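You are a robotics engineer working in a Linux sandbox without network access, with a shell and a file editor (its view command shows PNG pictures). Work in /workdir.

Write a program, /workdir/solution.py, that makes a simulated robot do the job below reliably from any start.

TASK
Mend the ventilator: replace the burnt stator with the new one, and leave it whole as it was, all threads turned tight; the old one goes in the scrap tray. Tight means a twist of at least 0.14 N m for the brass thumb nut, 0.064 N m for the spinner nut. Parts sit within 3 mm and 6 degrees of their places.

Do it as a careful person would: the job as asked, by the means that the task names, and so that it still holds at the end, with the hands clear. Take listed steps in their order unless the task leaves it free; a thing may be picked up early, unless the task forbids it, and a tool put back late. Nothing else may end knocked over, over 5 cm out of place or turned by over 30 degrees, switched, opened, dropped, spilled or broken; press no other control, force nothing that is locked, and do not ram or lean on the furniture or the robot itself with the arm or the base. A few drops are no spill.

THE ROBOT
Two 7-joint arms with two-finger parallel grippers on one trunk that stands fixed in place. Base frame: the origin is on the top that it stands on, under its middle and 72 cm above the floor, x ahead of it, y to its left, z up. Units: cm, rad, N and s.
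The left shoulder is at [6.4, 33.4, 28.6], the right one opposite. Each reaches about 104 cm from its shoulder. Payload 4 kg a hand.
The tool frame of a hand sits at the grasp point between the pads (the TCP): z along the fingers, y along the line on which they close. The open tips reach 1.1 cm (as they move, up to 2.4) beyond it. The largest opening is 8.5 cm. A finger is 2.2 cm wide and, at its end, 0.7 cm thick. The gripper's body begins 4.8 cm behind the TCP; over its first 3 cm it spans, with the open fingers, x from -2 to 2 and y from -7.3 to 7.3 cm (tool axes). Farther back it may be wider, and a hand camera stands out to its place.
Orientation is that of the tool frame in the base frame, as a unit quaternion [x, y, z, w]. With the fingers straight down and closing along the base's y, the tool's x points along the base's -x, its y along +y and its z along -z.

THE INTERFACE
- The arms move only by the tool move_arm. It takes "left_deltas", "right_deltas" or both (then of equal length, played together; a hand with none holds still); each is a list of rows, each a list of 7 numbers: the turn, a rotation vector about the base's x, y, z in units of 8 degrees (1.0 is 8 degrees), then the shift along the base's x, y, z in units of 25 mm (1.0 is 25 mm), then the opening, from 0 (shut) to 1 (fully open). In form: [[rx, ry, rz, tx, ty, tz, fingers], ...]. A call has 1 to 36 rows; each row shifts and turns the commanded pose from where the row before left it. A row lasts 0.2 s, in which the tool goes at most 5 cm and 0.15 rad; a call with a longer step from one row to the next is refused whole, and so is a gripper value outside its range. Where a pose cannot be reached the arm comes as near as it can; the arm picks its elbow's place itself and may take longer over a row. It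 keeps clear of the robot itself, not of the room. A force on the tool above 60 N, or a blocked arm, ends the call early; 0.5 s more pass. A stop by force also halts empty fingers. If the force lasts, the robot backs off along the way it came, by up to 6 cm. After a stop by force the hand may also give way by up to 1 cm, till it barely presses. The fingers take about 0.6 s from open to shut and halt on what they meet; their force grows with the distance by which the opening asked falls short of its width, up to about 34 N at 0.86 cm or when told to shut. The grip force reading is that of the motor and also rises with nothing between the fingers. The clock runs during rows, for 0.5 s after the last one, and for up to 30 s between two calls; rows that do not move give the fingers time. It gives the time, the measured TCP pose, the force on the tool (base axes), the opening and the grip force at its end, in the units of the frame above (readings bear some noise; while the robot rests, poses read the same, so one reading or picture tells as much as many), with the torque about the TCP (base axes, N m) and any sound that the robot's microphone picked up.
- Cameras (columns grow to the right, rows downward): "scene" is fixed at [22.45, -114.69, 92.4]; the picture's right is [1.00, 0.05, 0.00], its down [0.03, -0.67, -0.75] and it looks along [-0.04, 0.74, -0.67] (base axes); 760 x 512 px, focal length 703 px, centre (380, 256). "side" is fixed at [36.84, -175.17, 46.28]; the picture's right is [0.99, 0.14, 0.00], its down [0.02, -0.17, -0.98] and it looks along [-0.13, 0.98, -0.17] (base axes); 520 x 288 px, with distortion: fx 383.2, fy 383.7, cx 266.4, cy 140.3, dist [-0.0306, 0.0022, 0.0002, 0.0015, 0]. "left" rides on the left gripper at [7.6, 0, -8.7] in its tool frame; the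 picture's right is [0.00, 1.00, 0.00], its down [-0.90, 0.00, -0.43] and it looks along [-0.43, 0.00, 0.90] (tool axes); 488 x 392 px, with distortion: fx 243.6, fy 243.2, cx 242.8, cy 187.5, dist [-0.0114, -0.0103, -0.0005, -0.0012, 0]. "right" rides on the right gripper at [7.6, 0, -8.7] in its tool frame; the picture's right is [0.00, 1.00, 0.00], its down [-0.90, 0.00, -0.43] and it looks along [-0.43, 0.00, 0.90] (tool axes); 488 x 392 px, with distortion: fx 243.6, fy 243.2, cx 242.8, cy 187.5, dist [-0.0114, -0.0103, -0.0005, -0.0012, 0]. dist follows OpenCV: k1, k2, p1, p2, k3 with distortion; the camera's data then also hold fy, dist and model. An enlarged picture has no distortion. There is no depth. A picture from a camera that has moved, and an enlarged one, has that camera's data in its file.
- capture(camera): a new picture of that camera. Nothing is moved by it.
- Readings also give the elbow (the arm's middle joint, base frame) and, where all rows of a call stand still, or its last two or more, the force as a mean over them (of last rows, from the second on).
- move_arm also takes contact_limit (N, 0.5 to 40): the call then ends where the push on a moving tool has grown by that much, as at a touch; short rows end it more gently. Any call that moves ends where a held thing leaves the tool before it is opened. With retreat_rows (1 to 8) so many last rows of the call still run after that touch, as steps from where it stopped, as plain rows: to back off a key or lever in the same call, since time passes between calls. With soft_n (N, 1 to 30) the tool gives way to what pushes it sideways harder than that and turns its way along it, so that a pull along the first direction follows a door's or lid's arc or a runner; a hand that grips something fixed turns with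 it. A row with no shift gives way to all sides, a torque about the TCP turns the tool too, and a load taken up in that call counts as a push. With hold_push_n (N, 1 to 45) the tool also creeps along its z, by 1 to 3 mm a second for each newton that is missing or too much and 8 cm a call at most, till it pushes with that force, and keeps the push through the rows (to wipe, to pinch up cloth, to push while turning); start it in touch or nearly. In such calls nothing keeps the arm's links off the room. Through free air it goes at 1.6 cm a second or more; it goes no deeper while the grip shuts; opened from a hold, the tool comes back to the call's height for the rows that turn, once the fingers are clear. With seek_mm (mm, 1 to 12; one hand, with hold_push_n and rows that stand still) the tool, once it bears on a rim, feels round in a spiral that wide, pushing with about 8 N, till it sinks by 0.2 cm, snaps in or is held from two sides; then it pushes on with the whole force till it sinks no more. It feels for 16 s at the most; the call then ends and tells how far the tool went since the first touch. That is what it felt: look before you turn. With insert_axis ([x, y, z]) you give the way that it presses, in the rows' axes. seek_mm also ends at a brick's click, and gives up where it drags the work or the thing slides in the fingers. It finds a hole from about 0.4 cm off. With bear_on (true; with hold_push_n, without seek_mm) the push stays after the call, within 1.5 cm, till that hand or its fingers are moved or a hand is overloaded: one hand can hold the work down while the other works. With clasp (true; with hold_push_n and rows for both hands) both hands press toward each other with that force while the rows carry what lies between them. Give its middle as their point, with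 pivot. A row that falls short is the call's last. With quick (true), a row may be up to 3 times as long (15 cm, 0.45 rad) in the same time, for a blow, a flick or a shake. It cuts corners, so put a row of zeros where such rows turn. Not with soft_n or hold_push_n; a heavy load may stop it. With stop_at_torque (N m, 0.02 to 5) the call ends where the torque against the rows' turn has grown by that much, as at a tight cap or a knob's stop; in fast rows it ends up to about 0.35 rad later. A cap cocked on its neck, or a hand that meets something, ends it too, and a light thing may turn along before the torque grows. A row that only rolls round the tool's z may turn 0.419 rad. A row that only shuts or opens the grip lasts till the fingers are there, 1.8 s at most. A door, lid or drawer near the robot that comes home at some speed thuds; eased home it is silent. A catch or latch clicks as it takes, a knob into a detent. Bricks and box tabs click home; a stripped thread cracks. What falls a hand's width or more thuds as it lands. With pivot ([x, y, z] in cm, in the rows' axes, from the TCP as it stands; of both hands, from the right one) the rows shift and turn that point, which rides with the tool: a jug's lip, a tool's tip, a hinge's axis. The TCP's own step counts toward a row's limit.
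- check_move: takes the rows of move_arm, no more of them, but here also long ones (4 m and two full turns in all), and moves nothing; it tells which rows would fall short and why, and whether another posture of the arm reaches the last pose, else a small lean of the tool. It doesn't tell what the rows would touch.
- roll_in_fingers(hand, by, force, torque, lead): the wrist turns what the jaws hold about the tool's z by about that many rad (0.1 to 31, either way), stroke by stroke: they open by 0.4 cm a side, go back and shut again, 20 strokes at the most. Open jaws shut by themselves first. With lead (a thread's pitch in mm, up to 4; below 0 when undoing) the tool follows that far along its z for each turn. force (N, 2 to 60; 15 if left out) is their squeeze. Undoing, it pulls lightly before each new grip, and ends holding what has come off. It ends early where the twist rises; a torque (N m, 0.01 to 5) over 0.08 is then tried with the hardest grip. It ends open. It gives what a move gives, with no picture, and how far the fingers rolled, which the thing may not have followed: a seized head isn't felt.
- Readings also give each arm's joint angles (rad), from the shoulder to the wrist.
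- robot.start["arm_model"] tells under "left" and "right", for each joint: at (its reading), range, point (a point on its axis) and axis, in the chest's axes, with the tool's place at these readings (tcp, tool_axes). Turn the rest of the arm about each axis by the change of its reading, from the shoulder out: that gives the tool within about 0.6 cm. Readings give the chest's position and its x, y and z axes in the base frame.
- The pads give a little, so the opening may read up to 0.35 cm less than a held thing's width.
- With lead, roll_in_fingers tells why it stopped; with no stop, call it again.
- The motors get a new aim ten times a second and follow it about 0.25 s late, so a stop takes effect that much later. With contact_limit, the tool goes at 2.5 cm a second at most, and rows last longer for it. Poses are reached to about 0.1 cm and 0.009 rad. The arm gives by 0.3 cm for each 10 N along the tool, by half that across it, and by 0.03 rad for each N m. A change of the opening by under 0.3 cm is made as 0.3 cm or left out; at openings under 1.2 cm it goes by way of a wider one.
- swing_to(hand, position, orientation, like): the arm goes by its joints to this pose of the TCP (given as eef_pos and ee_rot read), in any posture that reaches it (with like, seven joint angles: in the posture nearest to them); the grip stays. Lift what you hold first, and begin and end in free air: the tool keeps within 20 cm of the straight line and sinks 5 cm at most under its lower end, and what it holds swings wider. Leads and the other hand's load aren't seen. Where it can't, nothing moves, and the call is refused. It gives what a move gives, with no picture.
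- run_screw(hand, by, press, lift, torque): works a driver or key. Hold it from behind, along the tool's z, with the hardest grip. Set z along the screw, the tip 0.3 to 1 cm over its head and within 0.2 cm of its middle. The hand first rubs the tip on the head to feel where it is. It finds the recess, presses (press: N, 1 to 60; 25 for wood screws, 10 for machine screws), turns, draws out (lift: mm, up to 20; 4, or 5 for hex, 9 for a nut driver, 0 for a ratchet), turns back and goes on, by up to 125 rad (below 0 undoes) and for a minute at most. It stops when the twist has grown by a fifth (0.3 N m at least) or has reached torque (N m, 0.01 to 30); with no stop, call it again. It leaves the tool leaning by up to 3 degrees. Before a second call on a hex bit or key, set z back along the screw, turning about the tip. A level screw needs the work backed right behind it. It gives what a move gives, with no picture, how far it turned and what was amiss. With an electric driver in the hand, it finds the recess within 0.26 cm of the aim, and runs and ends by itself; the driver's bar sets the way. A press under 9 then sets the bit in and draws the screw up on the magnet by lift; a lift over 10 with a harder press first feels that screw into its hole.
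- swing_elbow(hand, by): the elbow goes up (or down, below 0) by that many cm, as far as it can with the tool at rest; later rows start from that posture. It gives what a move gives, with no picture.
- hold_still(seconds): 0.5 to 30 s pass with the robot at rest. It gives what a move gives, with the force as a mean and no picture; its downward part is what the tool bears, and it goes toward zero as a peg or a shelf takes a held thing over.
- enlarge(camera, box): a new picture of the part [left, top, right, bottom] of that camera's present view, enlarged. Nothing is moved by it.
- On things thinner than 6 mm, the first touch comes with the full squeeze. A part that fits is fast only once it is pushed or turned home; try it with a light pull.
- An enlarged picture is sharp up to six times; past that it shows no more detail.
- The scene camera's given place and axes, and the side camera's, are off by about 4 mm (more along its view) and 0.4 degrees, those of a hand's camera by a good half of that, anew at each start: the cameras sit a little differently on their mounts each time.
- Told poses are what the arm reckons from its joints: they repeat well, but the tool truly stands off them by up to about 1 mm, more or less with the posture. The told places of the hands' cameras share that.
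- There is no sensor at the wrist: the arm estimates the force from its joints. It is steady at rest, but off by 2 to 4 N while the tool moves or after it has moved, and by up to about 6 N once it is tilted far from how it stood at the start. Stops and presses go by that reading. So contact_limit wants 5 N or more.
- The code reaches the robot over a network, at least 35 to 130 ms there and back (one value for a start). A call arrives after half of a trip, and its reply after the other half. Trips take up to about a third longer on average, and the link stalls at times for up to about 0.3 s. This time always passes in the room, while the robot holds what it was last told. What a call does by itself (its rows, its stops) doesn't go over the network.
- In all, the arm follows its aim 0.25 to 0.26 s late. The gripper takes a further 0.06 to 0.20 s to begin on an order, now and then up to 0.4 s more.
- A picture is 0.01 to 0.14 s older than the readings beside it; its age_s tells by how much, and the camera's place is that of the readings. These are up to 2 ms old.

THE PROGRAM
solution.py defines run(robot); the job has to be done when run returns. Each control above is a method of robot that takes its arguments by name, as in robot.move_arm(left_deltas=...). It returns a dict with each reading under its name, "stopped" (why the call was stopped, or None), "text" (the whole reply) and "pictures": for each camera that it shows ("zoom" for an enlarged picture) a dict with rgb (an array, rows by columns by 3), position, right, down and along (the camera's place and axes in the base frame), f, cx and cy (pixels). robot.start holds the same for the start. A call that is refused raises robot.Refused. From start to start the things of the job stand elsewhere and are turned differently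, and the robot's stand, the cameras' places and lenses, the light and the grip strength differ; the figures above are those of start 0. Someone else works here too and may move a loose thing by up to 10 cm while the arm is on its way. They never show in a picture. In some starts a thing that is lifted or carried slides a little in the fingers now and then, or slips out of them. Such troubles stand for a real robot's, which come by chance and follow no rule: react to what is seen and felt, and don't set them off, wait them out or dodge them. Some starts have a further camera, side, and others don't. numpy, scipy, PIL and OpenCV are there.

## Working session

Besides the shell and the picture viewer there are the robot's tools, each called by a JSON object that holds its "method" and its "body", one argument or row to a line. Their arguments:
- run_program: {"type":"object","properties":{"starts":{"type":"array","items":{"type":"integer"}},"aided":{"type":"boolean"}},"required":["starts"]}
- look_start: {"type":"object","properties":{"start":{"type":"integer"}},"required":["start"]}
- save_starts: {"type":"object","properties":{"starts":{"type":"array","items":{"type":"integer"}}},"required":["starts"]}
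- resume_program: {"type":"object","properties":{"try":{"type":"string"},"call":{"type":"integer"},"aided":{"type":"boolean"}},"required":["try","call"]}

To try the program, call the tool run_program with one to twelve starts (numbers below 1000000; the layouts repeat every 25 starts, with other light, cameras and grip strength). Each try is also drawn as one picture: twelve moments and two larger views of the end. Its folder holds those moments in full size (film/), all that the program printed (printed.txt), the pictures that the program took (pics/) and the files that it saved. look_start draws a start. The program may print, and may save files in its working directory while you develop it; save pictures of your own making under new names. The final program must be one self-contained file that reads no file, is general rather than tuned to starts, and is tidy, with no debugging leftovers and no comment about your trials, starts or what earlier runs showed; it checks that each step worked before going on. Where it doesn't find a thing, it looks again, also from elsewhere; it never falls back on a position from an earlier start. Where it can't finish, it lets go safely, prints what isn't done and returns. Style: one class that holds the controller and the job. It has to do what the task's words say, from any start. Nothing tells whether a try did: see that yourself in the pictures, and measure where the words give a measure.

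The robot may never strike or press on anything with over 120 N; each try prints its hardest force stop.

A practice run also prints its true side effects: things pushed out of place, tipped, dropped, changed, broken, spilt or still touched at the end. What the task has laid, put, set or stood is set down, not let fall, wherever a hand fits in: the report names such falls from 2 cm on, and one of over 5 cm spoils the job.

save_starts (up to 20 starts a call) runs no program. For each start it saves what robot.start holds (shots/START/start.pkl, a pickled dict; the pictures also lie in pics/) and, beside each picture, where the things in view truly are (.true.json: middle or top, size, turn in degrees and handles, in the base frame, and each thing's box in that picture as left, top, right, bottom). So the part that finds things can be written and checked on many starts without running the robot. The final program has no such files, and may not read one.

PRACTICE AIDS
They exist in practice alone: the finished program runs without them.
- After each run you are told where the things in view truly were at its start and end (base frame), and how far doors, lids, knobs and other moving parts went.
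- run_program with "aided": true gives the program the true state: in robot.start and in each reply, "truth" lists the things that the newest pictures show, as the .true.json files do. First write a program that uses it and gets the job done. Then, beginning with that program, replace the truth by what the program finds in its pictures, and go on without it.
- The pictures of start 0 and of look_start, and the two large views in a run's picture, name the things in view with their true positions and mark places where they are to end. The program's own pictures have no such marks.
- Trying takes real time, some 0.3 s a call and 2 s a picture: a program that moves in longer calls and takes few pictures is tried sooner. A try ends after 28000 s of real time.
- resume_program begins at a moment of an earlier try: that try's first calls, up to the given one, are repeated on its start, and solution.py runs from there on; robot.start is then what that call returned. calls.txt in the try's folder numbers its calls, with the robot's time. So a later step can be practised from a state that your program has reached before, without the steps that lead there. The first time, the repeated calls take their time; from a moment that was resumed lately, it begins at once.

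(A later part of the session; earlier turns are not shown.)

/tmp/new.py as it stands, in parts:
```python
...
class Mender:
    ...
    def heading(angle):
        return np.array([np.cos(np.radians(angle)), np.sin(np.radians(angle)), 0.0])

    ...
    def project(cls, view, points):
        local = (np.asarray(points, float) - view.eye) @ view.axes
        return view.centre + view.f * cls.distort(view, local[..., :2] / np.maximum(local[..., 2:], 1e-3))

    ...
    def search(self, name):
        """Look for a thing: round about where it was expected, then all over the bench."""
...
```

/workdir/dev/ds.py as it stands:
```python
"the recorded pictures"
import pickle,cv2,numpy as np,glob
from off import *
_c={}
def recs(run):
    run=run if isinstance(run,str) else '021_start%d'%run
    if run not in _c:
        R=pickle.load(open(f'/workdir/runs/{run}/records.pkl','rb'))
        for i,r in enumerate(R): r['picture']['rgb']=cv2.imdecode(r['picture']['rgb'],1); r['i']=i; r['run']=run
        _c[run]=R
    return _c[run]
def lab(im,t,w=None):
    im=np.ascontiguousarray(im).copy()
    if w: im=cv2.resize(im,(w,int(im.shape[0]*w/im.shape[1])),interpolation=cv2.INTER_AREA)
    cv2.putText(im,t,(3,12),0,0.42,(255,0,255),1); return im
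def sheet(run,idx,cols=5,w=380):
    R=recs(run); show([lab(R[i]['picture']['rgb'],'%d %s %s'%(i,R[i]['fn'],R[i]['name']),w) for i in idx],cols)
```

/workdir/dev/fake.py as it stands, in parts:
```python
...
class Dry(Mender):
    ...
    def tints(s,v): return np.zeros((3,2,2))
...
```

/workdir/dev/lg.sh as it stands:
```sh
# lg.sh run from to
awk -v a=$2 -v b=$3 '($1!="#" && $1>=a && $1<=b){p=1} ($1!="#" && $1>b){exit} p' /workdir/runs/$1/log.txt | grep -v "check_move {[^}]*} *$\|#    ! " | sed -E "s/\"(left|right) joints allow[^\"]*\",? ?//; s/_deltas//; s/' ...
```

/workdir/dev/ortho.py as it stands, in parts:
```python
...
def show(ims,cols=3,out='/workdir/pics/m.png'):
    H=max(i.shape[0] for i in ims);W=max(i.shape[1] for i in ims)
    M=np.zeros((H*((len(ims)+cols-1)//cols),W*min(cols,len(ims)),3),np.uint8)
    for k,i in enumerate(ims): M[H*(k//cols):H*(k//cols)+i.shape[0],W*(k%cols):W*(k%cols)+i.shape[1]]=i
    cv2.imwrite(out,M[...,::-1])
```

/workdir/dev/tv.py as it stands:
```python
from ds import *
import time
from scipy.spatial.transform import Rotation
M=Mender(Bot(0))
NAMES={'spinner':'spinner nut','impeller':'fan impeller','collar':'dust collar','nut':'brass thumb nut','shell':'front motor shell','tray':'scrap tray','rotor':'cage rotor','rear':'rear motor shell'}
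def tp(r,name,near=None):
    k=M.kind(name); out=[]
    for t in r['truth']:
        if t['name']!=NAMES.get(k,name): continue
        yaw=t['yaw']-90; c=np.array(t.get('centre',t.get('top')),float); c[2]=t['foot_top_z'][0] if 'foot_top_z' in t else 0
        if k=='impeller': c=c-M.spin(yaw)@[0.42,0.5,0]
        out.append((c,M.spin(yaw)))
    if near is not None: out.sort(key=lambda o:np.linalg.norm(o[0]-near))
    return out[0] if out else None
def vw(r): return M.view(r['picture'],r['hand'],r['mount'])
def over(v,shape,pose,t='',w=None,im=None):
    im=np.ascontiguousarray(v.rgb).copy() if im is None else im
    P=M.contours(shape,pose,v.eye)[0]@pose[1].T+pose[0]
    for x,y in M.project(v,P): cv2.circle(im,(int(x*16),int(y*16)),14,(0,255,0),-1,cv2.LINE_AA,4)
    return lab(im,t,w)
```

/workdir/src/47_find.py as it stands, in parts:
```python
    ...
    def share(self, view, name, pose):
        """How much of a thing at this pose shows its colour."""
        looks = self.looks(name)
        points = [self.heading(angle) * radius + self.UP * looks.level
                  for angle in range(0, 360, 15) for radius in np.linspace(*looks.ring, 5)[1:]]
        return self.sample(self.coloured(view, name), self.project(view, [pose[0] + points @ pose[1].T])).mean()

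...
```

```bash
cd /workdir; for k in 25 27 29 31 32 33 44; do echo "=== $k"; grep "False\|SLIP\|search\|recover\|unwind\|  ! \|REFUSED\|survey\| try \|set_down" runs/023_start$k/printed.txt | grep -v comes_off | cut -c1-200; grep " held " runs/023_start$k/printed.txt | python3 -c "
import sys,re,numpy as np
for l in sys.stdin:
    m=re.search(r'moved (\[.*?\]) tilt ([\d.]+)',l)
    if m and (np.abs(eval(m[1])).max()>0.17 or float(m[2])>2): print('   SLIDE?',l.strip()[:200])"; done; echo; echo === 28; grep -B8 -A3 SLIP runs/023_start28/printed.txt | cut -c1-260
```

```text
=== 25
[19 29s]    try new stator False 0.21 [-21.67, 33.33, 0.0] err [-28.37, 78.53, 0.0] 9.0 tilt 0  rec 2
[21 31s]    try tray True 0.42 [21.13, 4.75, 0.0] err [0.43, 0.75, 0.0] -0.4 tilt None  rec 3
[27 37s]    try new stator False 0.25 [-25.0, 31.0, 0.0] err [-31.7, 76.2, 0.0] 9.0 tilt 0  rec 5
[35 44s]    try new stator True 0.46 [7.13, -44.99, 0.0] err [0.43, 0.21, 0.0] -0.2 tilt 0  rec 7
[133 187s] survey left front 33.5 bounds [-109.5   68. ] {'left': ([0.09, 0.1, -0.06, -0.17, 0.1, -0.0], [0.1, 0.49]), 'right': ([-0.19, -0.07, -0.36, 0.24, 0.2, 0.2], [0.06, 0.47])} columns 139
[180 301s] set_down left [15.0, -8.5, 0.0] 329.94
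[210 334s] set_down left [0.0, -19.0, 0.0] 377.33
[237 369s] set_down left [12.0, -13.0, 0.0] 239.94
[287 518s] set_down left [9.0, -8.5, 0.0] -45.06
[337 660s] set_down left [18.0, -13.0, 0.0] -15.06
[361 693s] set_down left [25.5, -10.0, 0.0] 44.94
[402 752s] set_down right [21.01, 3.99, 0.4] 179.12
=== 27
[15 21s]    try new stator False 0.14 [-25.0, 44.0, 0.0] err [-42.6, 74.2, 0.0] 14.0 tilt 0  rec 1
[17 24s]    try tray True 0.32 [20.38, 15.11, 0.0] err [-0.32, 1.11, 0.0] -0.1 tilt None  rec 2
[23 29s]    try new stator False 0.24 [-22.67, 42.33, 0.0] err [-40.27, 72.53, 0.0] 14.0 tilt 0  rec 4
[29 35s]    try new stator False 0.27 [-24.33, 40.33, 0.0] err [-41.93, 70.53, 0.0] 14.0 tilt 0  rec 6
[35 41s]    try new stator True 0.7 [17.47, -29.82, 0.0] err [-0.13, 0.38, 0.0] -0.6 tilt 0  rec 8
[142 196s] survey left front 33.0 bounds [-107.5   77.5] {'left': ([0.02, -0.18, -0.13, -0.12, 0.2, -0.16], [0.11, 0.54]), 'right': ([0.36, 0.24, 0.09, -0.17, -0.04, 0.07], [0.18, 0.6])} columns 150
[190 305s] set_down left [24.0, 0.5, 0.0] 389.72
[220 338s] set_down left [27.0, 51.5, 0.0] 292.08
[253 381s] set_down left [16.5, -2.5, 0.0] 299.72
[303 520s] set_down left [9.0, -19.0, 0.0] -15.28
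[353 660s] set_down left [7.5, -10.0, 0.0] -75.28
[377 692s] set_down left [0.0, -16.0, 0.0] 224.72
[415 744s]    ! move_arm ['stopped in row 8 (right hand): the held thing left the tool; the commanded pose is now the measured one']
[416 744s] SLIP burnt stator ['rear moto [19.2, -15.0, 5.0] y91 t0', 'new stato [17.6, -30.2, 2.2] y-14 t0', 'cage roto [19.2, -15.0, 7.6] y130 t0', 'front mot [0.0, -16.2, 1.8] y90 t0', 'fan impel [2
[416 744s] recover burnt stator
[417 746s] search burnt stator
[433 767s]    try burnt stator True 0.59 [19.01, -14.98, 2.3] err [-0.19, 0.02, 0.1] -0.1 tilt 0 built rec 50
[461 809s] set_down right [20.68, 14.17, 0.4] 181.72
[563 940s]     take -> False
[575 949s]    inspect second nut False 0.16 [7.44, -10.18, 0.0] err [7.14, 1.42, 0.0]  tilt 0  rec 66
[579 952s]    try second nut True 0.62 [0.22, -11.61, 0.0] err [-0.08, -0.01, 0.0]  tilt 0  rec 68
[579 952s]     take -> False
   SLIDE? [463 810s]    held burnt stator True 0.58 moved [-0.03, 0.04, -0.35] tilt 1.8 err [0.16, 0.0, 0.06] 0.5 tilt 2 rec 53
=== 29
[17 27s]    try tray True 0.27 [15.76, 20.41, 0.0] err [0.06, 1.41, 0.0] 0.2 tilt None  rec 1
[29 37s]    try new stator True 0.44 [-2.22, -12.83, 0.0] err [0.58, -0.03, 0.0] 0.1 tilt 0  rec 4
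[148 203s] survey left front 28.5 bounds [-102.   82.] {'left': ([0.13, 0.11, 0.25, -0.33, 0.02, -0.05], [0.11, 0.54]), 'right': ([0.22, 0.05, 0.47, 0.08, -0.1, 0.42], [0.17, 0.6])} columns 120
[198 319s] set_down left [21.0, 6.5, 0.0] 299.81
[225 350s] set_down left [22.5, -29.5, 0.0] 280.6
[252 382s] set_down left [18.0, 2.0, 0.0] 269.81
[302 526s] set_down left [6.0, -20.5, 0.0] 44.81
[350 670s] set_down left [24.0, 0.5, 0.0] -75.19
[372 702s] set_down left [-6.0, -28.0, 0.0] 194.81
[421 776s] set_down right [16.03, 18.91, 0.4] 178.92
=== 31
[16 24s]    try tray True 0.86 [20.69, 54.08, 0.0] err [-0.01, 0.08, 0.0] 0.0 tilt None  rec 1
[26 34s]    try new stator True 0.65 [17.57, 8.62, 0.0] err [0.17, 0.12, 0.0] -0.4 tilt 0  rec 4
[128 181s] survey right front 33.0 bounds [-67.5 109. ] {'left': ([0.08, 0.18, -0.28, 0.06, -0.06, -0.21], [0.15, 0.55]), 'right': ([0.07, -0.06, -0.05, -0.11, 0.04, 0.07], [0.16, 0.55])} columns 156
[176 295s] set_down right [28.5, 11.0, 0.0] -29.91
[208 331s] set_down right [24.0, -11.5, 0.0] 24.96
[235 366s] set_down right [28.5, 3.5, 0.0] 60.09
[284 510s] set_down right [25.5, 14.0, 0.0] 135.09
[335 664s] set_down right [21.0, 38.0, 0.0] -74.91
[359 697s] set_down right [4.5, 15.5, 0.0] 45.09
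[404 767s] set_down left [20.69, 54.02, 0.4] 179.54
   SLIDE? [406 768s]    held burnt stator True 0.38 moved [-0.38, -0.04, -0.0] tilt 0.2 err [0.06, -0.06, 0.43] 0.3 tilt 2 rec 47
   SLIDE? [482 873s]    held shell True 0.49 moved [-0.01, -0.05, -0.31] tilt 0.2 err [0.05, 0.01, 0.02] -0.4 tilt 0 rec 55
=== 32
[14 21s]    try tray True 0.33 [16.04, 19.84, 0.0] err [0.34, 0.84, 0.0] -0.3 tilt None  rec 1
[33 37s]    try new stator True 0.43 [2.85, -21.33, 0.0] err [0.05, -0.33, 0.0] 0.2 tilt 0  rec 5
[140 189s] survey left front 28.5 bounds [-102.5   82.5] {'left': ([-0.08, 0.23, 0.13, -0.04, -0.21, -0.08], [0.12, 0.55]), 'right': ([0.09, 0.09, 0.52, -0.18, 0.24, -0.13], [0.15, 0.58])} columns 133
[193 307s] set_down left [-3.0, -11.5, 0.0] 239.69
[220 339s] set_down left [22.5, -29.5, 0.0] 279.83
[247 370s] set_down left [3.0, -11.5, 0.0] 239.69
[300 514s] set_down left [13.5, -20.5, 0.0] -75.31
[346 651s] set_down left [-6.0, -29.5, 0.0] -135.31
[360 671s]    inspect second nut False 0.75 [-6.05, -29.55, 0.0] err [0.05, 0.05, 0.0]  tilt 0  rec 41
[364 674s]    try second nut False 0.13 [7.54, -9.49, 0.0] err [-5.86, 11.21, 0.0]  tilt 0  rec 43
[366 675s]    try second nut False 0.13 [7.4, -12.61, 0.0] err [-6.0, 8.09, 0.0]  tilt 0  rec 44
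[368 676s]    try second nut False 0.21 [7.68, -15.87, 0.0] err [-5.72, 4.83, 0.0]  tilt 0  rec 45
[368 676s] search second nut
[384 695s]    try second nut True 0.65 [-6.06, -29.55, 0.0] err [0.04, 0.05, 0.0]  tilt 0  rec 47
[402 721s] set_down left [21.0, 5.0, 0.0] 224.69
[440 778s] set_down right [15.86, 19.08, 0.4] 179.67
[528 897s] unwind left
[528 897s]     unwind -> False
[540 913s]    inspect second nut False 0.71 [-6.06, -29.55, 0.0] err [0.04, 0.05, 0.0]  tilt 0  rec 65
[544 916s]    try second nut False 0.72 [-6.63, -29.75, 0.0] err [-0.53, -0.15, 0.0]  tilt 0  rec 67
[544 916s] search second nut
[561 935s]    try second nut True 0.65 [-6.08, -29.56, 0.0] err [0.02, 0.04, 0.0]  tilt 0  rec 69
[561 935s]     take -> False
[578 957s]    inspect second nut False 0.71 [-6.08, -29.56, 0.0] err [0.02, 0.04, 0.0]  tilt 0  rec 71
[582 960s]    try second nut False 0.71 [-6.63, -29.75, 0.0] err [-0.53, -0.15, 0.0]  tilt 0  rec 73
[582 960s] search second nut
[596 978s]    try second nut True 0.65 [-6.04, -29.54, 0.0] err [0.06, 0.06, 0.0]  tilt 0  rec 75
[596 978s]     take -> False
[615 1000s]    inspect second nut False 0.71 [-6.04, -29.54, 0.0] err [0.06, 0.06, 0.0]  tilt 0  rec 77
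[619 1003s]    try second nut False 0.71 [-6.63, -29.75, 0.0] err [-0.53, -0.15, 0.0]  tilt 0  rec 79
[619 1003s] search second nut
[633 1020s]    try second nut True 0.66 [-6.04, -29.59, 0.0] err [0.06, 0.01, 0.0]  tilt 0  rec 81
[633 1020s]     take -> False
[660 1054s]     take -> False
[672 1066s]    inspect second nut False 0.13 [-6.06, -29.59, 0.0] err [-7.56, -4.39, 0.0]  tilt 0  rec 85
[676 1068s]    try second nut True 0.72 [1.53, -25.24, 0.0] err [0.03, -0.04, 0.0]  tilt 0  rec 87
[676 1068s]     take -> False
[690 1084s] unwind left
[690 1084s]     unwind -> False
[709 1113s] set_down left [16.5, 5.0, 0.0] -45.25
=== 33
[15 22s]    try tray False 0.24 [15.5, 21.75, 0.0] err [-0.2, 2.75, 0.0] 0.0 tilt None  rec 1
[21 27s]    try tray True 0.4 [15.5, 19.64, 0.0] err [-0.2, 0.64, 0.0] -0.1 tilt None  rec 3
[36 38s]    try new stator True 0.67 [18.95, -29.98, 0.0] err [0.05, 0.22, 0.0] -0.2 tilt 0  rec 6
[137 185s] survey left front 28.5 bounds [-102.      82.145] {'left': ([0.15, 0.09, -0.11, 0.19, 0.1, 0.15], [0.16, 0.59]), 'right': ([0.07, 0.04, -0.23, -0.15, -0.04, 0.16], [0.13, 0.57])} columns 13
[190 303s] set_down left [21.0, 6.5, 0.0] 299.98
[218 333s] set_down left [21.0, 56.0, 0.0] 279.72
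[252 378s] set_down left [18.0, 2.0, 0.0] 269.98
[303 517s] set_down left [12.0, -22.0, 0.0] -45.02
[350 654s] set_down left [24.0, 0.5, 0.0] -15.02
[372 686s] set_down left [0.0, -14.5, 0.0] 254.98
[417 747s] set_down right [15.75, 18.94, 0.4] 179.85
   SLIDE? [722 1300s]    held spinner True 0.44 moved [0.02, -0.0, 0.47] tilt 0.2 err [-0.08, -0.01, 0.06]  tilt 0 rec 80
=== 44
[14 23s]    try tray True 0.69 [20.8, 53.61, 0.0] err [0.1, -0.39, 0.0] -0.2 tilt None  rec 1
[20 29s]    try new stator True 0.37 [0.08, 16.05, 0.0] err [-0.42, -0.15, 0.0] 0.4 tilt 0  rec 3
[128 188s] survey right front 33.0 bounds [-68. 109.] {'left': ([-0.15, -0.24, -0.07, 0.18, 0.1, -0.18], [0.12, 0.52]), 'right': ([0.07, 0.12, 0.33, -0.13, 0.29, -0.28], [0.12, 0.53])} columns 133
[177 306s] set_down right [-6.0, 26.0, 0.0] 119.99
[217 355s] set_down right [25.5, -1.0, 0.0] 24.89
[244 388s] set_down right [22.5, 12.5, 0.0] 59.99
[290 531s] set_down right [28.5, 14.0, 0.0] 134.99
[337 682s] set_down right [21.0, 38.0, 0.0] -75.01
[359 715s] set_down right [15.0, 11.0, 0.0] 44.99
[404 787s] set_down left [20.78, 54.01, 0.4] 179.94
[432 828s] set_down right [4.5, 18.5, 0.0] 152.38

=== 28
[248 383s]    held collar True 0.49 moved [0.01, 0.02, -0.0] tilt 0.1 err [-0.08, 0.03, -0.02]  tilt 0 rec 33
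[254 391s]    inspect collar True 0.73 [18.05, 14.06, 0.0] err [-0.05, 0.06, 0.0]  tilt 0  rec 34
[259 396s]    inspect first nut True 0.61 [22.13, 22.0, 7.4] err [0.03, 0.0, 0.0]  tilt 0 built rec 35
[265 404s] wind ('first nut', 135, 0, 96) 6.3 0.6
[273 499s] comes_off ('first nut', 135, 0, 96)
[280 510s] take first nut right 0 134.93
[285 513s]    inspect first nut True 0.61 [22.16, 21.98, 8.0] err [-0.04, -0.02, 0.0]  tilt 0 built rec 36
[293 524s]    ! move_arm ['stopped in row 5 (right hand): the held thing left the tool; the commanded pose is now the measured one']
[294 524s] SLIP first nut ['rear moto [19.2, 24.9, 5.0] y90 t0', 'new stato [1.8, 12.5, 2.2] y166 t0', 'cage roto [19.2, 24.9, 7.6] y131 t0', 'front mot [19.2, 24.9, 7.0] y90 t0', 'fan impel [27.1, 4.1, 1.7] y115 t0', 'dust coll [18.1, 14.0, 0.7] y89 t0', 'bra
[294 524s] recover first nut
[295 525s]    ! move_arm ['stopped in row 1 (right hand): the held thing left the tool; the commanded pose is now the measured one']
[295 525s] search first nut
--
           ~~~~~~~~~^^^^^^
  File "solution.py", line 1435, in park
    self.attempts(name, step)
    ~~~~~~~~~~~~~^^^^^^^^^^^^
  File "solution.py", line 1419, in attempts
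    self.recover(name)
    ~~~~~~~~~~~~^^^^^^
  File "solution.py", line 1636, in recover
    s.robot.capture(camera='scene'); s.robot.say('SLIP',name,[brief(t) for t in s.robot.truth]); return super().recover(name)
                                                                                                        ~~~~~~~~~~~~~~~^^^^^^
  File "solution.py", line 1597, in wrapper
    s.robot.say(_n,*map(fmt,a)); r=_f(s,*a,**k)
```

```bash
cd /workdir/dev && bash lg.sh 023_start28 286 296 330; echo; bash lg.sh 023_start27 405 462 260 | grep -v "hold_still\|enlarge\|capture\|swing_elbow"; echo; bash lg.sh 023_start33 708 722 230;  echo; bash lg.sh 023_start32 528 545 250
```

```text
287 514.4 move_arm {right: 2} p[22.18,22.0,17.81] yaw135 F[2.2,1.9,-0.8] T[-0.23,0.48,-0.07] gap3.65 q[1.22,0.73,-0.12,1.21,0.09,1.21,1.01] 
288 517.8 move_arm {right: 14,contact_limit: 9} p[22.19,22.05,11.18] yaw135 F[2.3,-0.6,-1.5] T[0.19,0.25,-0.07] gap3.65 q[1.23,0.8,-0.1,1.29,0.08,1.05,1.01] 
289 518.6 move_arm {right: 1} p[22.13,21.94,11.22] yaw135 F[2.0,-0.5,-0.4] T[0.19,0.23,-0.06] gap3.65 q[1.23,0.8,-0.1,1.3,0.08,1.04,1.01] 
290 519.4 move_arm {right: 1} p[22.19,21.95,11.08] yaw135 F[2.2,-0.6,-0.5] T[0.14,0.23,-0.02] gap3.65 q[1.23,0.8,-0.1,1.3,0.08,1.04,1.01] 
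291 520.6 move_arm {right: 1} p[22.21,21.97,11.09] yaw135 F[2.5,-0.2,-0.7] T[0.09,0.29,-0.04] gap2.12 q[1.23,0.8,-0.1,1.3,0.08,1.04,1.01] 
292 522.0 move_arm {right: 4} p[22.17,21.97,12.23] yaw135 F[0.2,0.6,-2.0] T[-0.2,-0.09,-0.16] gap2.12 q[1.23,0.79,-0.1,1.28,0.08,1.07,1.01] 
293 524.1 move_arm {right: 5} p[22.18,21.97,18.37] yaw135 F[1.2,0.1,-2.3] T[0.03,0.31,-0.1] gap1.05 q[1.22,0.73,-0.12,1.2,0.08,1.22,1.02] [stopped in row 5 (right hand): the held thing left the tool; the commanded pose is now the measured one]
294 524.1 capture {camera: scene} [taken]
# SLIP first nut [rear moto [19.2,24.9,5.0] y90 t0,new stato [1.8,12.5,2.2] y166 t0,cage roto [19.2,24.9,7.6] y131 t0,front mot [19.2,24.9,7.0] y90 t0,fan impel [27.1,4.1,1.7] y115 t0,dust coll [18.1,14.0,0.7] y89 t0,brass thu [22.2,22.0,8.9] y-82 t0,brass thu [16.3,27.9,8.3] y90 t0,spinner n [13.4,9.6,1.2] y31 t0,burnt sta [19.
# recover first nut
295 524.9 move_arm {right: 4} p[22.14,21.98,19.37] yaw135 F[0.0,1.4,0.1] T[-0.12,0.05,0.0] gap1.05 q[1.22,0.72,-0.12,1.18,0.08,1.25,1.02] [stopped in row 1 (right hand): the held thing left the tool; the commanded pose is now the measured one]
# search first nut

#    inspect burnt stator True 0.57 [19.19,-15.02,2.15] err [0.09,-0.02,-0.05] -0.3 tilt 0 built rec 48
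409 735.0 move_arm {right: 1} p[23.25,-14.98,10.59] yaw181 F[2.8,-0.9,0.1] T[0.19,-0.14,-0.43] gap8.48 q[0.22,0.95,-0.27,1.74,-0.2,1.45,2.8] 
410 737.9 move_arm {right: 12,contact_limit: 9} p[21.17,-15.02,5.22] yaw181 F[2.2,-0.4,1.8] T[0.2,-0.54,-0.37] gap8.48 q[0.2,1.06,-0.31,1.78,-0.16,1.29,2.78] 
411 738.7 move_arm {right: 1} p[21.06,-15.0,5.24] yaw181 F[2.3,-0.5,1.7] T[0.24,-0.43,-0.35] gap8.48 q[0.2,1.06,-0.31,1.79,-0.16,1.29,2.78] 
412 739.5 move_arm {right: 1} p[20.97,-14.96,5.14] yaw181 F[2.8,-0.5,1.3] T[0.3,-0.33,-0.36] gap8.48 q[0.21,1.06,-0.31,1.79,-0.16,1.28,2.78] 
413 740.2 move_arm {right: 1} p[20.98,-14.96,5.15] yaw181 F[2.7,-0.6,1.4] T[0.29,-0.35,-0.34] gap8.48 q[0.2,1.06,-0.31,1.79,-0.16,1.28,2.78] 
414 742.1 move_arm {right: 1} p[20.97,-14.98,5.24] yaw181 F[2.0,-1.3,0.5] T[0.25,-0.21,-0.27] gap7.40 q[0.2,1.06,-0.31,1.79,-0.16,1.29,2.78] 
415 744.5 move_arm {right: 20} p[20.98,-15.07,7.66] yaw181 F[2.6,-1.3,1.4] T[0.16,-0.41,-0.45] gap6.24 q[0.19,1.01,-0.33,1.81,-0.16,1.32,2.76] [stopped in row 8 (right hand): the held thing left the tool; the commanded pose is now the measured one]
# SLIP burnt stator [rear moto [19.2,-15.0,5.0] y91 t0,new stato [17.6,-30.2,2.2] y-14 t0,cage roto [19.2,-15.0,7.6] y130 t0,front mot [0.0,-16.2,1.8] y90 t0,fan impel [27.1,52.0,1.7] y112 t0,dust coll [16.6,-2.7,0.7] y89 t0,brass thu [9.1,-19.2,0.9] y-70 t0,b
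# recover burnt stator
417 745.9 move_arm {right: 4} p[20.94,-15.1,12.67] yaw181 F[2.0,-0.2,0.0] T[0.19,-0.22,-0.28] gap6.20 q[0.17,0.9,-0.37,1.82,-0.18,1.41,2.73] 
# search burnt stator
420 753.2 move_arm {right: 28} p[38.12,-55.1,32.03] yaw-34 F[1.5,-1.3,1.0] T[0.15,0.23,-0.12] gap6.20 q[0.21,0.28,1.07,1.62,-0.25,1.38,0.3] 
422 755.6 move_arm {right: 1} p[38.12,-55.06,32.02] yaw-34 F[1.7,0.1,2.4] T[0.07,0.25,-0.09] gap8.48 q[0.11,0.24,0.91,1.62,-0.2,1.37,0.24] 
# swing right
423 758.6 swing_to {hand: right,position: [38.0,-55.0,32.0]} p[38.02,-55.06,31.96] yaw-34 F[1.0,-0.2,0.1] T[-0.04,0.27,-0.17] gap8.48 q[-0.56,0.19,0.06,1.6,-0.02,1.35,0.04] 
425 761.0 move_arm {left: 8} p[48.99,29.06,28.71] yaw58 F[-1.1,1.1,-0.6] T[-0.21,-0.03,0.04] gap8.48 q[0.03,0.32,-0.07,1.54,0.02,1.29,-1.12] 
427 763.0 move_arm {left: 7} p[41.72,2.98,25.57] yaw79 F[0.0,0.5,-0.1] T[-0.06,0.33,0.03] gap8.48 q[0.64,0.42,-0.09,1.49,0.04,1.23,-2.12] 
429 765.0 move_arm {left: 7} p[19.12,-15.09,21.94] yaw100 F[0.7,1.5,0.1] T[-0.27,0.2,0.03] gap8.48 q[1.31,0.52,0.0,1.45,0.0,1.18,-3.04] 
#    try burnt stator True 0.59 [19.01,-14.98,2.3] err [-0.19,0.02,0.1] -0.1 tilt 0 built rec 50
# take burnt stator right -60 180.95
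435 771.2 move_arm {left: 8} p[43.75,6.45,26.05] yaw76 F[-0.6,1.5,0.3] T[-0.4,-0.13,-0.04] gap8.48 q[0.61,0.4,0.01,1.5,-0.01,1.24,-1.92] 
437 773.2 move_arm {left: 7} p[48.55,32.68,29.26] yaw55 F[-0.6,0.6,0.6] T[-0.13,-0.19,0.1] gap8.48 q[0.05,0.3,0.07,1.55,-0.03,1.3,-0.93] 
439 776.0 move_arm {left: 7} p[38.03,54.93,32.01] yaw34 F[-0.7,-0.6,-0.4] T[0.02,-0.16,0.26] gap8.48 q[-0.44,0.19,0.2,1.6,-0.04,1.35,0.05] 
441 783.0 move_arm {right: 32} p[24.17,-14.78,14.34] yaw181 F[0.3,-0.4,-0.4] T[0.27,-0.41,-0.45] gap8.48 q[-0.16,1.14,-0.99,1.7,0.17,1.52,2.22] 
#    inspect burnt stator True 0.55 [19.3,-15.06,2.3] err [0.1,-0.06,0.1] -0.3 tilt 0 built rec 51
446 787.7 move_arm {right: 1} p[23.12,-14.97,10.71] yaw180 F[2.1,-0.2,1.1] T[0.24,-0.18,-0.3] gap8.48 q[0.22,0.94,-0.26,1.75,-0.2,1.44,2.79] 
447 790.7 move_arm {right: 12,contact_limit: 9} p[21.13,-14.88,5.33] yaw180 F[2.5,0.1,0.7] T[0.29,-0.36,-0.29] gap8.48 q[0.2,1.06,-0.32,1.79,-0.16,1.28,2.76] 
448 791.4 move_arm {right: 1} p[21.05,-15.05,5.31] yaw180 F[3.0,0.5,1.4] T[0.3,-0.35,-0.09] gap8.48 q[0.19,1.06,-0.32,1.8,-0.15,1.28,2.76] 
449 792.2 move_arm {right: 1} p[21.07,-15.02,5.41] yaw180 F[3.1,0.7,1.7] T[0.33,-0.31,-0.15] gap8.48 q[0.19,1.05,-0.32,1.8,-0.15,1.28,2.76] 
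450 793.3 move_arm {right: 1} p[21.08,-15.03,5.42] yaw180 F[2.8,0.2,1.8] T[0.39,-0.39,-0.18] gap7.40 q[0.19,1.05,-0.32,1.8,-0.15,1.28,2.76] 
451 797.9 move_arm {right: 20} p[21.16,-15.09,12.18] yaw180 F[-0.1,0.8,-3.9] T[0.12,-0.66,-0.14] gap7.40 q[0.17,0.9,-0.35,1.82,-0.18,1.4,2.73] 
452 799.4 move_arm {right: 5} p[21.16,-15.04,18.32] yaw180 F[2.0,-0.9,-6.5] T[0.33,-0.25,-0.46] gap7.40 q[0.16,0.77,-0.37,1.81,-0.22,1.53,2.7] 
455 801.8 move_arm {right: 3} p[21.06,-15.01,23.28] yaw180 F[2.9,-0.3,-4.9] T[0.27,-0.14,-0.41] gap7.40 q[0.22,0.66,-0.27,1.78,-0.28,1.67,2.74] 
458 807.0 move_arm {right: 18} p[22.17,15.24,8.06] yaw179 F[2.1,-0.3,-3.4] T[0.28,-0.48,-0.32] gap7.40 q[0.72,1.24,-0.29,1.01,-0.49,1.61,2.37] 
#    inspect tray True 0.26 [20.68,14.17,0.0] err [-0.02,0.17,0.0] 1.7 tilt None  rec 52
# set_down right [20.68,14.17,0.4] 181.72

708 1285.1 enlarge {camera: left,box: [198,129,284,199]} [5.58 times; it has an f,cx and cy of its own]
#    inspect spinner True 0.41 [20.91,6.36,0.0] err [-0.09,-0.04,0.0]  tilt 0  rec 79
710 1286.2 move_arm {left: 2} p[20.91,6.35,9.21] yaw-60 F[-2.5,1.4,1.1] T[-0.2,-0.41,-0.01] gap4.60 q[0.79,0.4,-0.34,2.26,0.27,0.52,-0.29] 
711 1289.5 move_arm {left: 14,contact_limit: 9} p[20.96,6.36,2.6] yaw-60 F[-1.6,1.2,1.6] T[-0.19,-0.26,0.12] gap4.60 q[0.92,0.58,-0.18,2.31,0.38,0.27,-0.4] 
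712 1290.3 move_arm {left: 1} p[20.99,6.35,2.63] yaw-60 F[-1.5,1.2,1.7] T[-0.19,-0.23,0.12] gap4.60 q[0.92,0.58,-0.18,2.31,0.38,0.27,-0.4] 
713 1291.0 move_arm {left: 1} p[20.89,6.35,2.62] yaw-60 F[-1.2,1.0,1.6] T[-0.07,-0.25,0.05] gap4.60 q[0.92,0.58,-0.18,2.32,0.38,0.27,-0.4] 
714 1292.0 move_arm {left: 1} p[20.88,6.34,2.63] yaw-60 F[-1.5,1.1,1.8] T[-0.07,-0.29,0.05] gap3.09 q[0.92,0.58,-0.18,2.32,0.38,0.27,-0.4] 
715 1293.3 move_arm {left: 4} p[20.86,6.38,6.62] yaw-60 F[-2.1,-0.3,1.2] T[0.06,-0.33,0.02] gap3.09 q[0.84,0.47,-0.28,2.29,0.32,0.42,-0.34] 
# insert left 299.98
717 1295.2 move_arm {left: 6} p[20.81,6.3,16.62] yaw-60 F[-0.3,0.2,0.0] T[0.03,0.0,-0.03] gap3.09 q[0.7,0.23,-0.42,2.14,0.13,0.8,-0.16] 
719 1297.8 move_arm {left: 10} p[14.18,-10.1,17.78] yaw-59 F[-2.5,0.3,-1.0] T[-0.12,-0.24,-0.02] gap3.09 q[1.09,0.48,-0.41,1.72,0.22,0.98,-0.55] 
720 1299.1 swing_elbow {hand: left,by: 25.0} p[14.2,-10.11,17.82] yaw-59 F[-2.9,0.7,-0.3] T[-0.07,-0.4,0.07] gap3.09 q[1.24,0.45,-0.2,1.73,0.1,0.97,-0.44] [left hand out of reach,approached as far as the arm can: row 1]
721 1300.1 hold_still {seconds: 0.5} 
722 1300.1 enlarge {camera: left,box: [175,188,308,295]} [3.64 times; it has an f,cx and cy of its own]
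#    held spinner True 0.44 moved [0.02,-0.0,0.47] tilt 0.2 err [-0.08,-0.01,0.06]  tilt 0 rec 80

528 896.7 enlarge {camera: left,box: [205,124,287,190]} [5.91 times; it has an f,cx and cy of its own]
#    seat second nut 0.56 (err,[-0.01,0.09]) -225.3 [rear moto [14.2,-10.0,5.0] y90 t0,cage roto [14.1,-9.9,7.6] y117 t0]
# take second nut left 0 224.75
# unwind left
#     unwind -> False
530 904.6 move_arm {left: 26} p[11.39,-6.94,21.63] yaw135 F[-1.5,-0.8,1.3] T[0.06,-0.29,-0.04] gap3.55 q[1.09,0.36,-0.46,1.78,0.18,1.05,2.32] 
531 905.5 swing_elbow {hand: left,by: 25.0} p[11.38,-6.93,21.61] yaw135 F[-1.5,-0.9,1.3] T[0.06,-0.28,-0.04] gap3.55 q[1.09,0.36,-0.46,1.78,0.18,1.05,2.32] [left hand out of reach,approached as far as the arm can: row 1]
532 906.6 hold_still {seconds: 0.5} 
533 906.6 enlarge {camera: left,box: [204,123,285,189]} [5.91 times; it has an f,cx and cy of its own]
#    seat second nut 0.57 (err,[-0.03,0.05]) -225.3 [rear moto [14.2,-10.0,5.0] y90 t0,cage roto [14.1,-9.9,7.6] y117 t0]
# take second nut left 0 194.75
534 907.5 swing_elbow {hand: left,by: 25.0} p[11.38,-6.94,21.62] yaw135 F[-1.5,-0.8,1.3] T[0.06,-0.29,-0.06] gap3.55 q[1.09,0.36,-0.46,1.78,0.18,1.05,2.32] [left hand out of reach,approached as far as the arm can: row 1]
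536 910.4 move_arm {left: 11} p[-3.03,-22.49,24.18] yaw195 F[-1.6,1.1,0.4] T[-0.08,-0.19,-0.01] gap3.55 q[1.64,0.66,-0.18,1.14,0.12,1.35,1.07] 
538 911.9 move_arm {left: 4} p[-6.06,-29.43,14.11] yaw195 F[-2.9,0.7,1.5] T[-0.05,-0.47,-0.13] gap3.55 q[1.7,0.92,-0.14,0.94,0.12,1.28,1.06] 
539 912.9 hold_still {seconds: 0.5} 
540 912.9 enlarge {camera: left,box: [204,125,286,191]} [5.91 times; it has an f,cx and cy of its own]
#    inspect second nut False 0.71 [-6.06,-29.55,0.0] err [0.04,0.05,0.0]  tilt 0  rec 65
541 914.1 hold_still {seconds: 0.5} 
542 914.1 capture {camera: left} [taken]
543 915.5 hold_still {seconds: 0.5} 
544 915.5 enlarge {camera: left,box: [204,119,285,184]} [6.01 times; it has an f,cx and cy of its own]
#    try second nut False 0.72 [-6.63,-29.75,0.0] err [-0.53,-0.15,0.0]  tilt 0  rec 67
# search second nut
```

```bash
cd /workdir/dev && cat > t10.py <<'E'
from tv import *
ims=[]
def prep(r):
    M.arm[r['hand']].tint=r['tint']; M.built=r['built']; M.things=r['things']; M.seats=r['seats']; return vw(r)
for run,i in(('023_start32',41),('023_start32',65),('023_start32',47)):
    r=recs(run)[i]; v=prep(r); p=tp(r,r['name'],r['guess'][0]); t=np.dstack(M.tints(v)); 
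    pts=np.array([p[0]+M.heading(a)*0.7+[0,0,1.8] for a in range(0,360,20)]); px=M.project(v,pts).round().astype(int)
    print(i,r['tint'].round(2),np.percentile(t[px[:,1],px[:,0]]-np.r_[r['tint'],0],(10,50,90),axis=0).round(2).T.tolist(),M.share(v,r['name'],p),v.rgb[px[0,1],px[0,0]])
    ims.append(over(v,'nut',p,str(i),380))
for run,i in(('023_start32',42),('023_start27',53),('023_start31',47),('023_start31',55),('023_start33',80)):
    r=recs(run)[i]; ims.append(lab(r['picture']['rgb'],run+' '+str(i),380))
show(ims,4)
E
python3 t10.py
```

```text
41 [0.12 0.55] [[-0.12, -0.12, -0.12], [-0.28, -0.21, -0.15], [5.44, 5.46, 5.48]] 0.102864586 [255 255 201]
65 [0.12 0.55] [[-0.12, -0.12, -0.12], [-0.19, -0.1, 0.07], [5.36, 5.42, 5.45]] 0.111206055 [254 254 170]
47 [0.12 0.55] [[0.1, 0.11, 0.11], [0.43, 0.45, 0.47], [4.76, 4.79, 4.83]] 1.0 [194 155  56]
```

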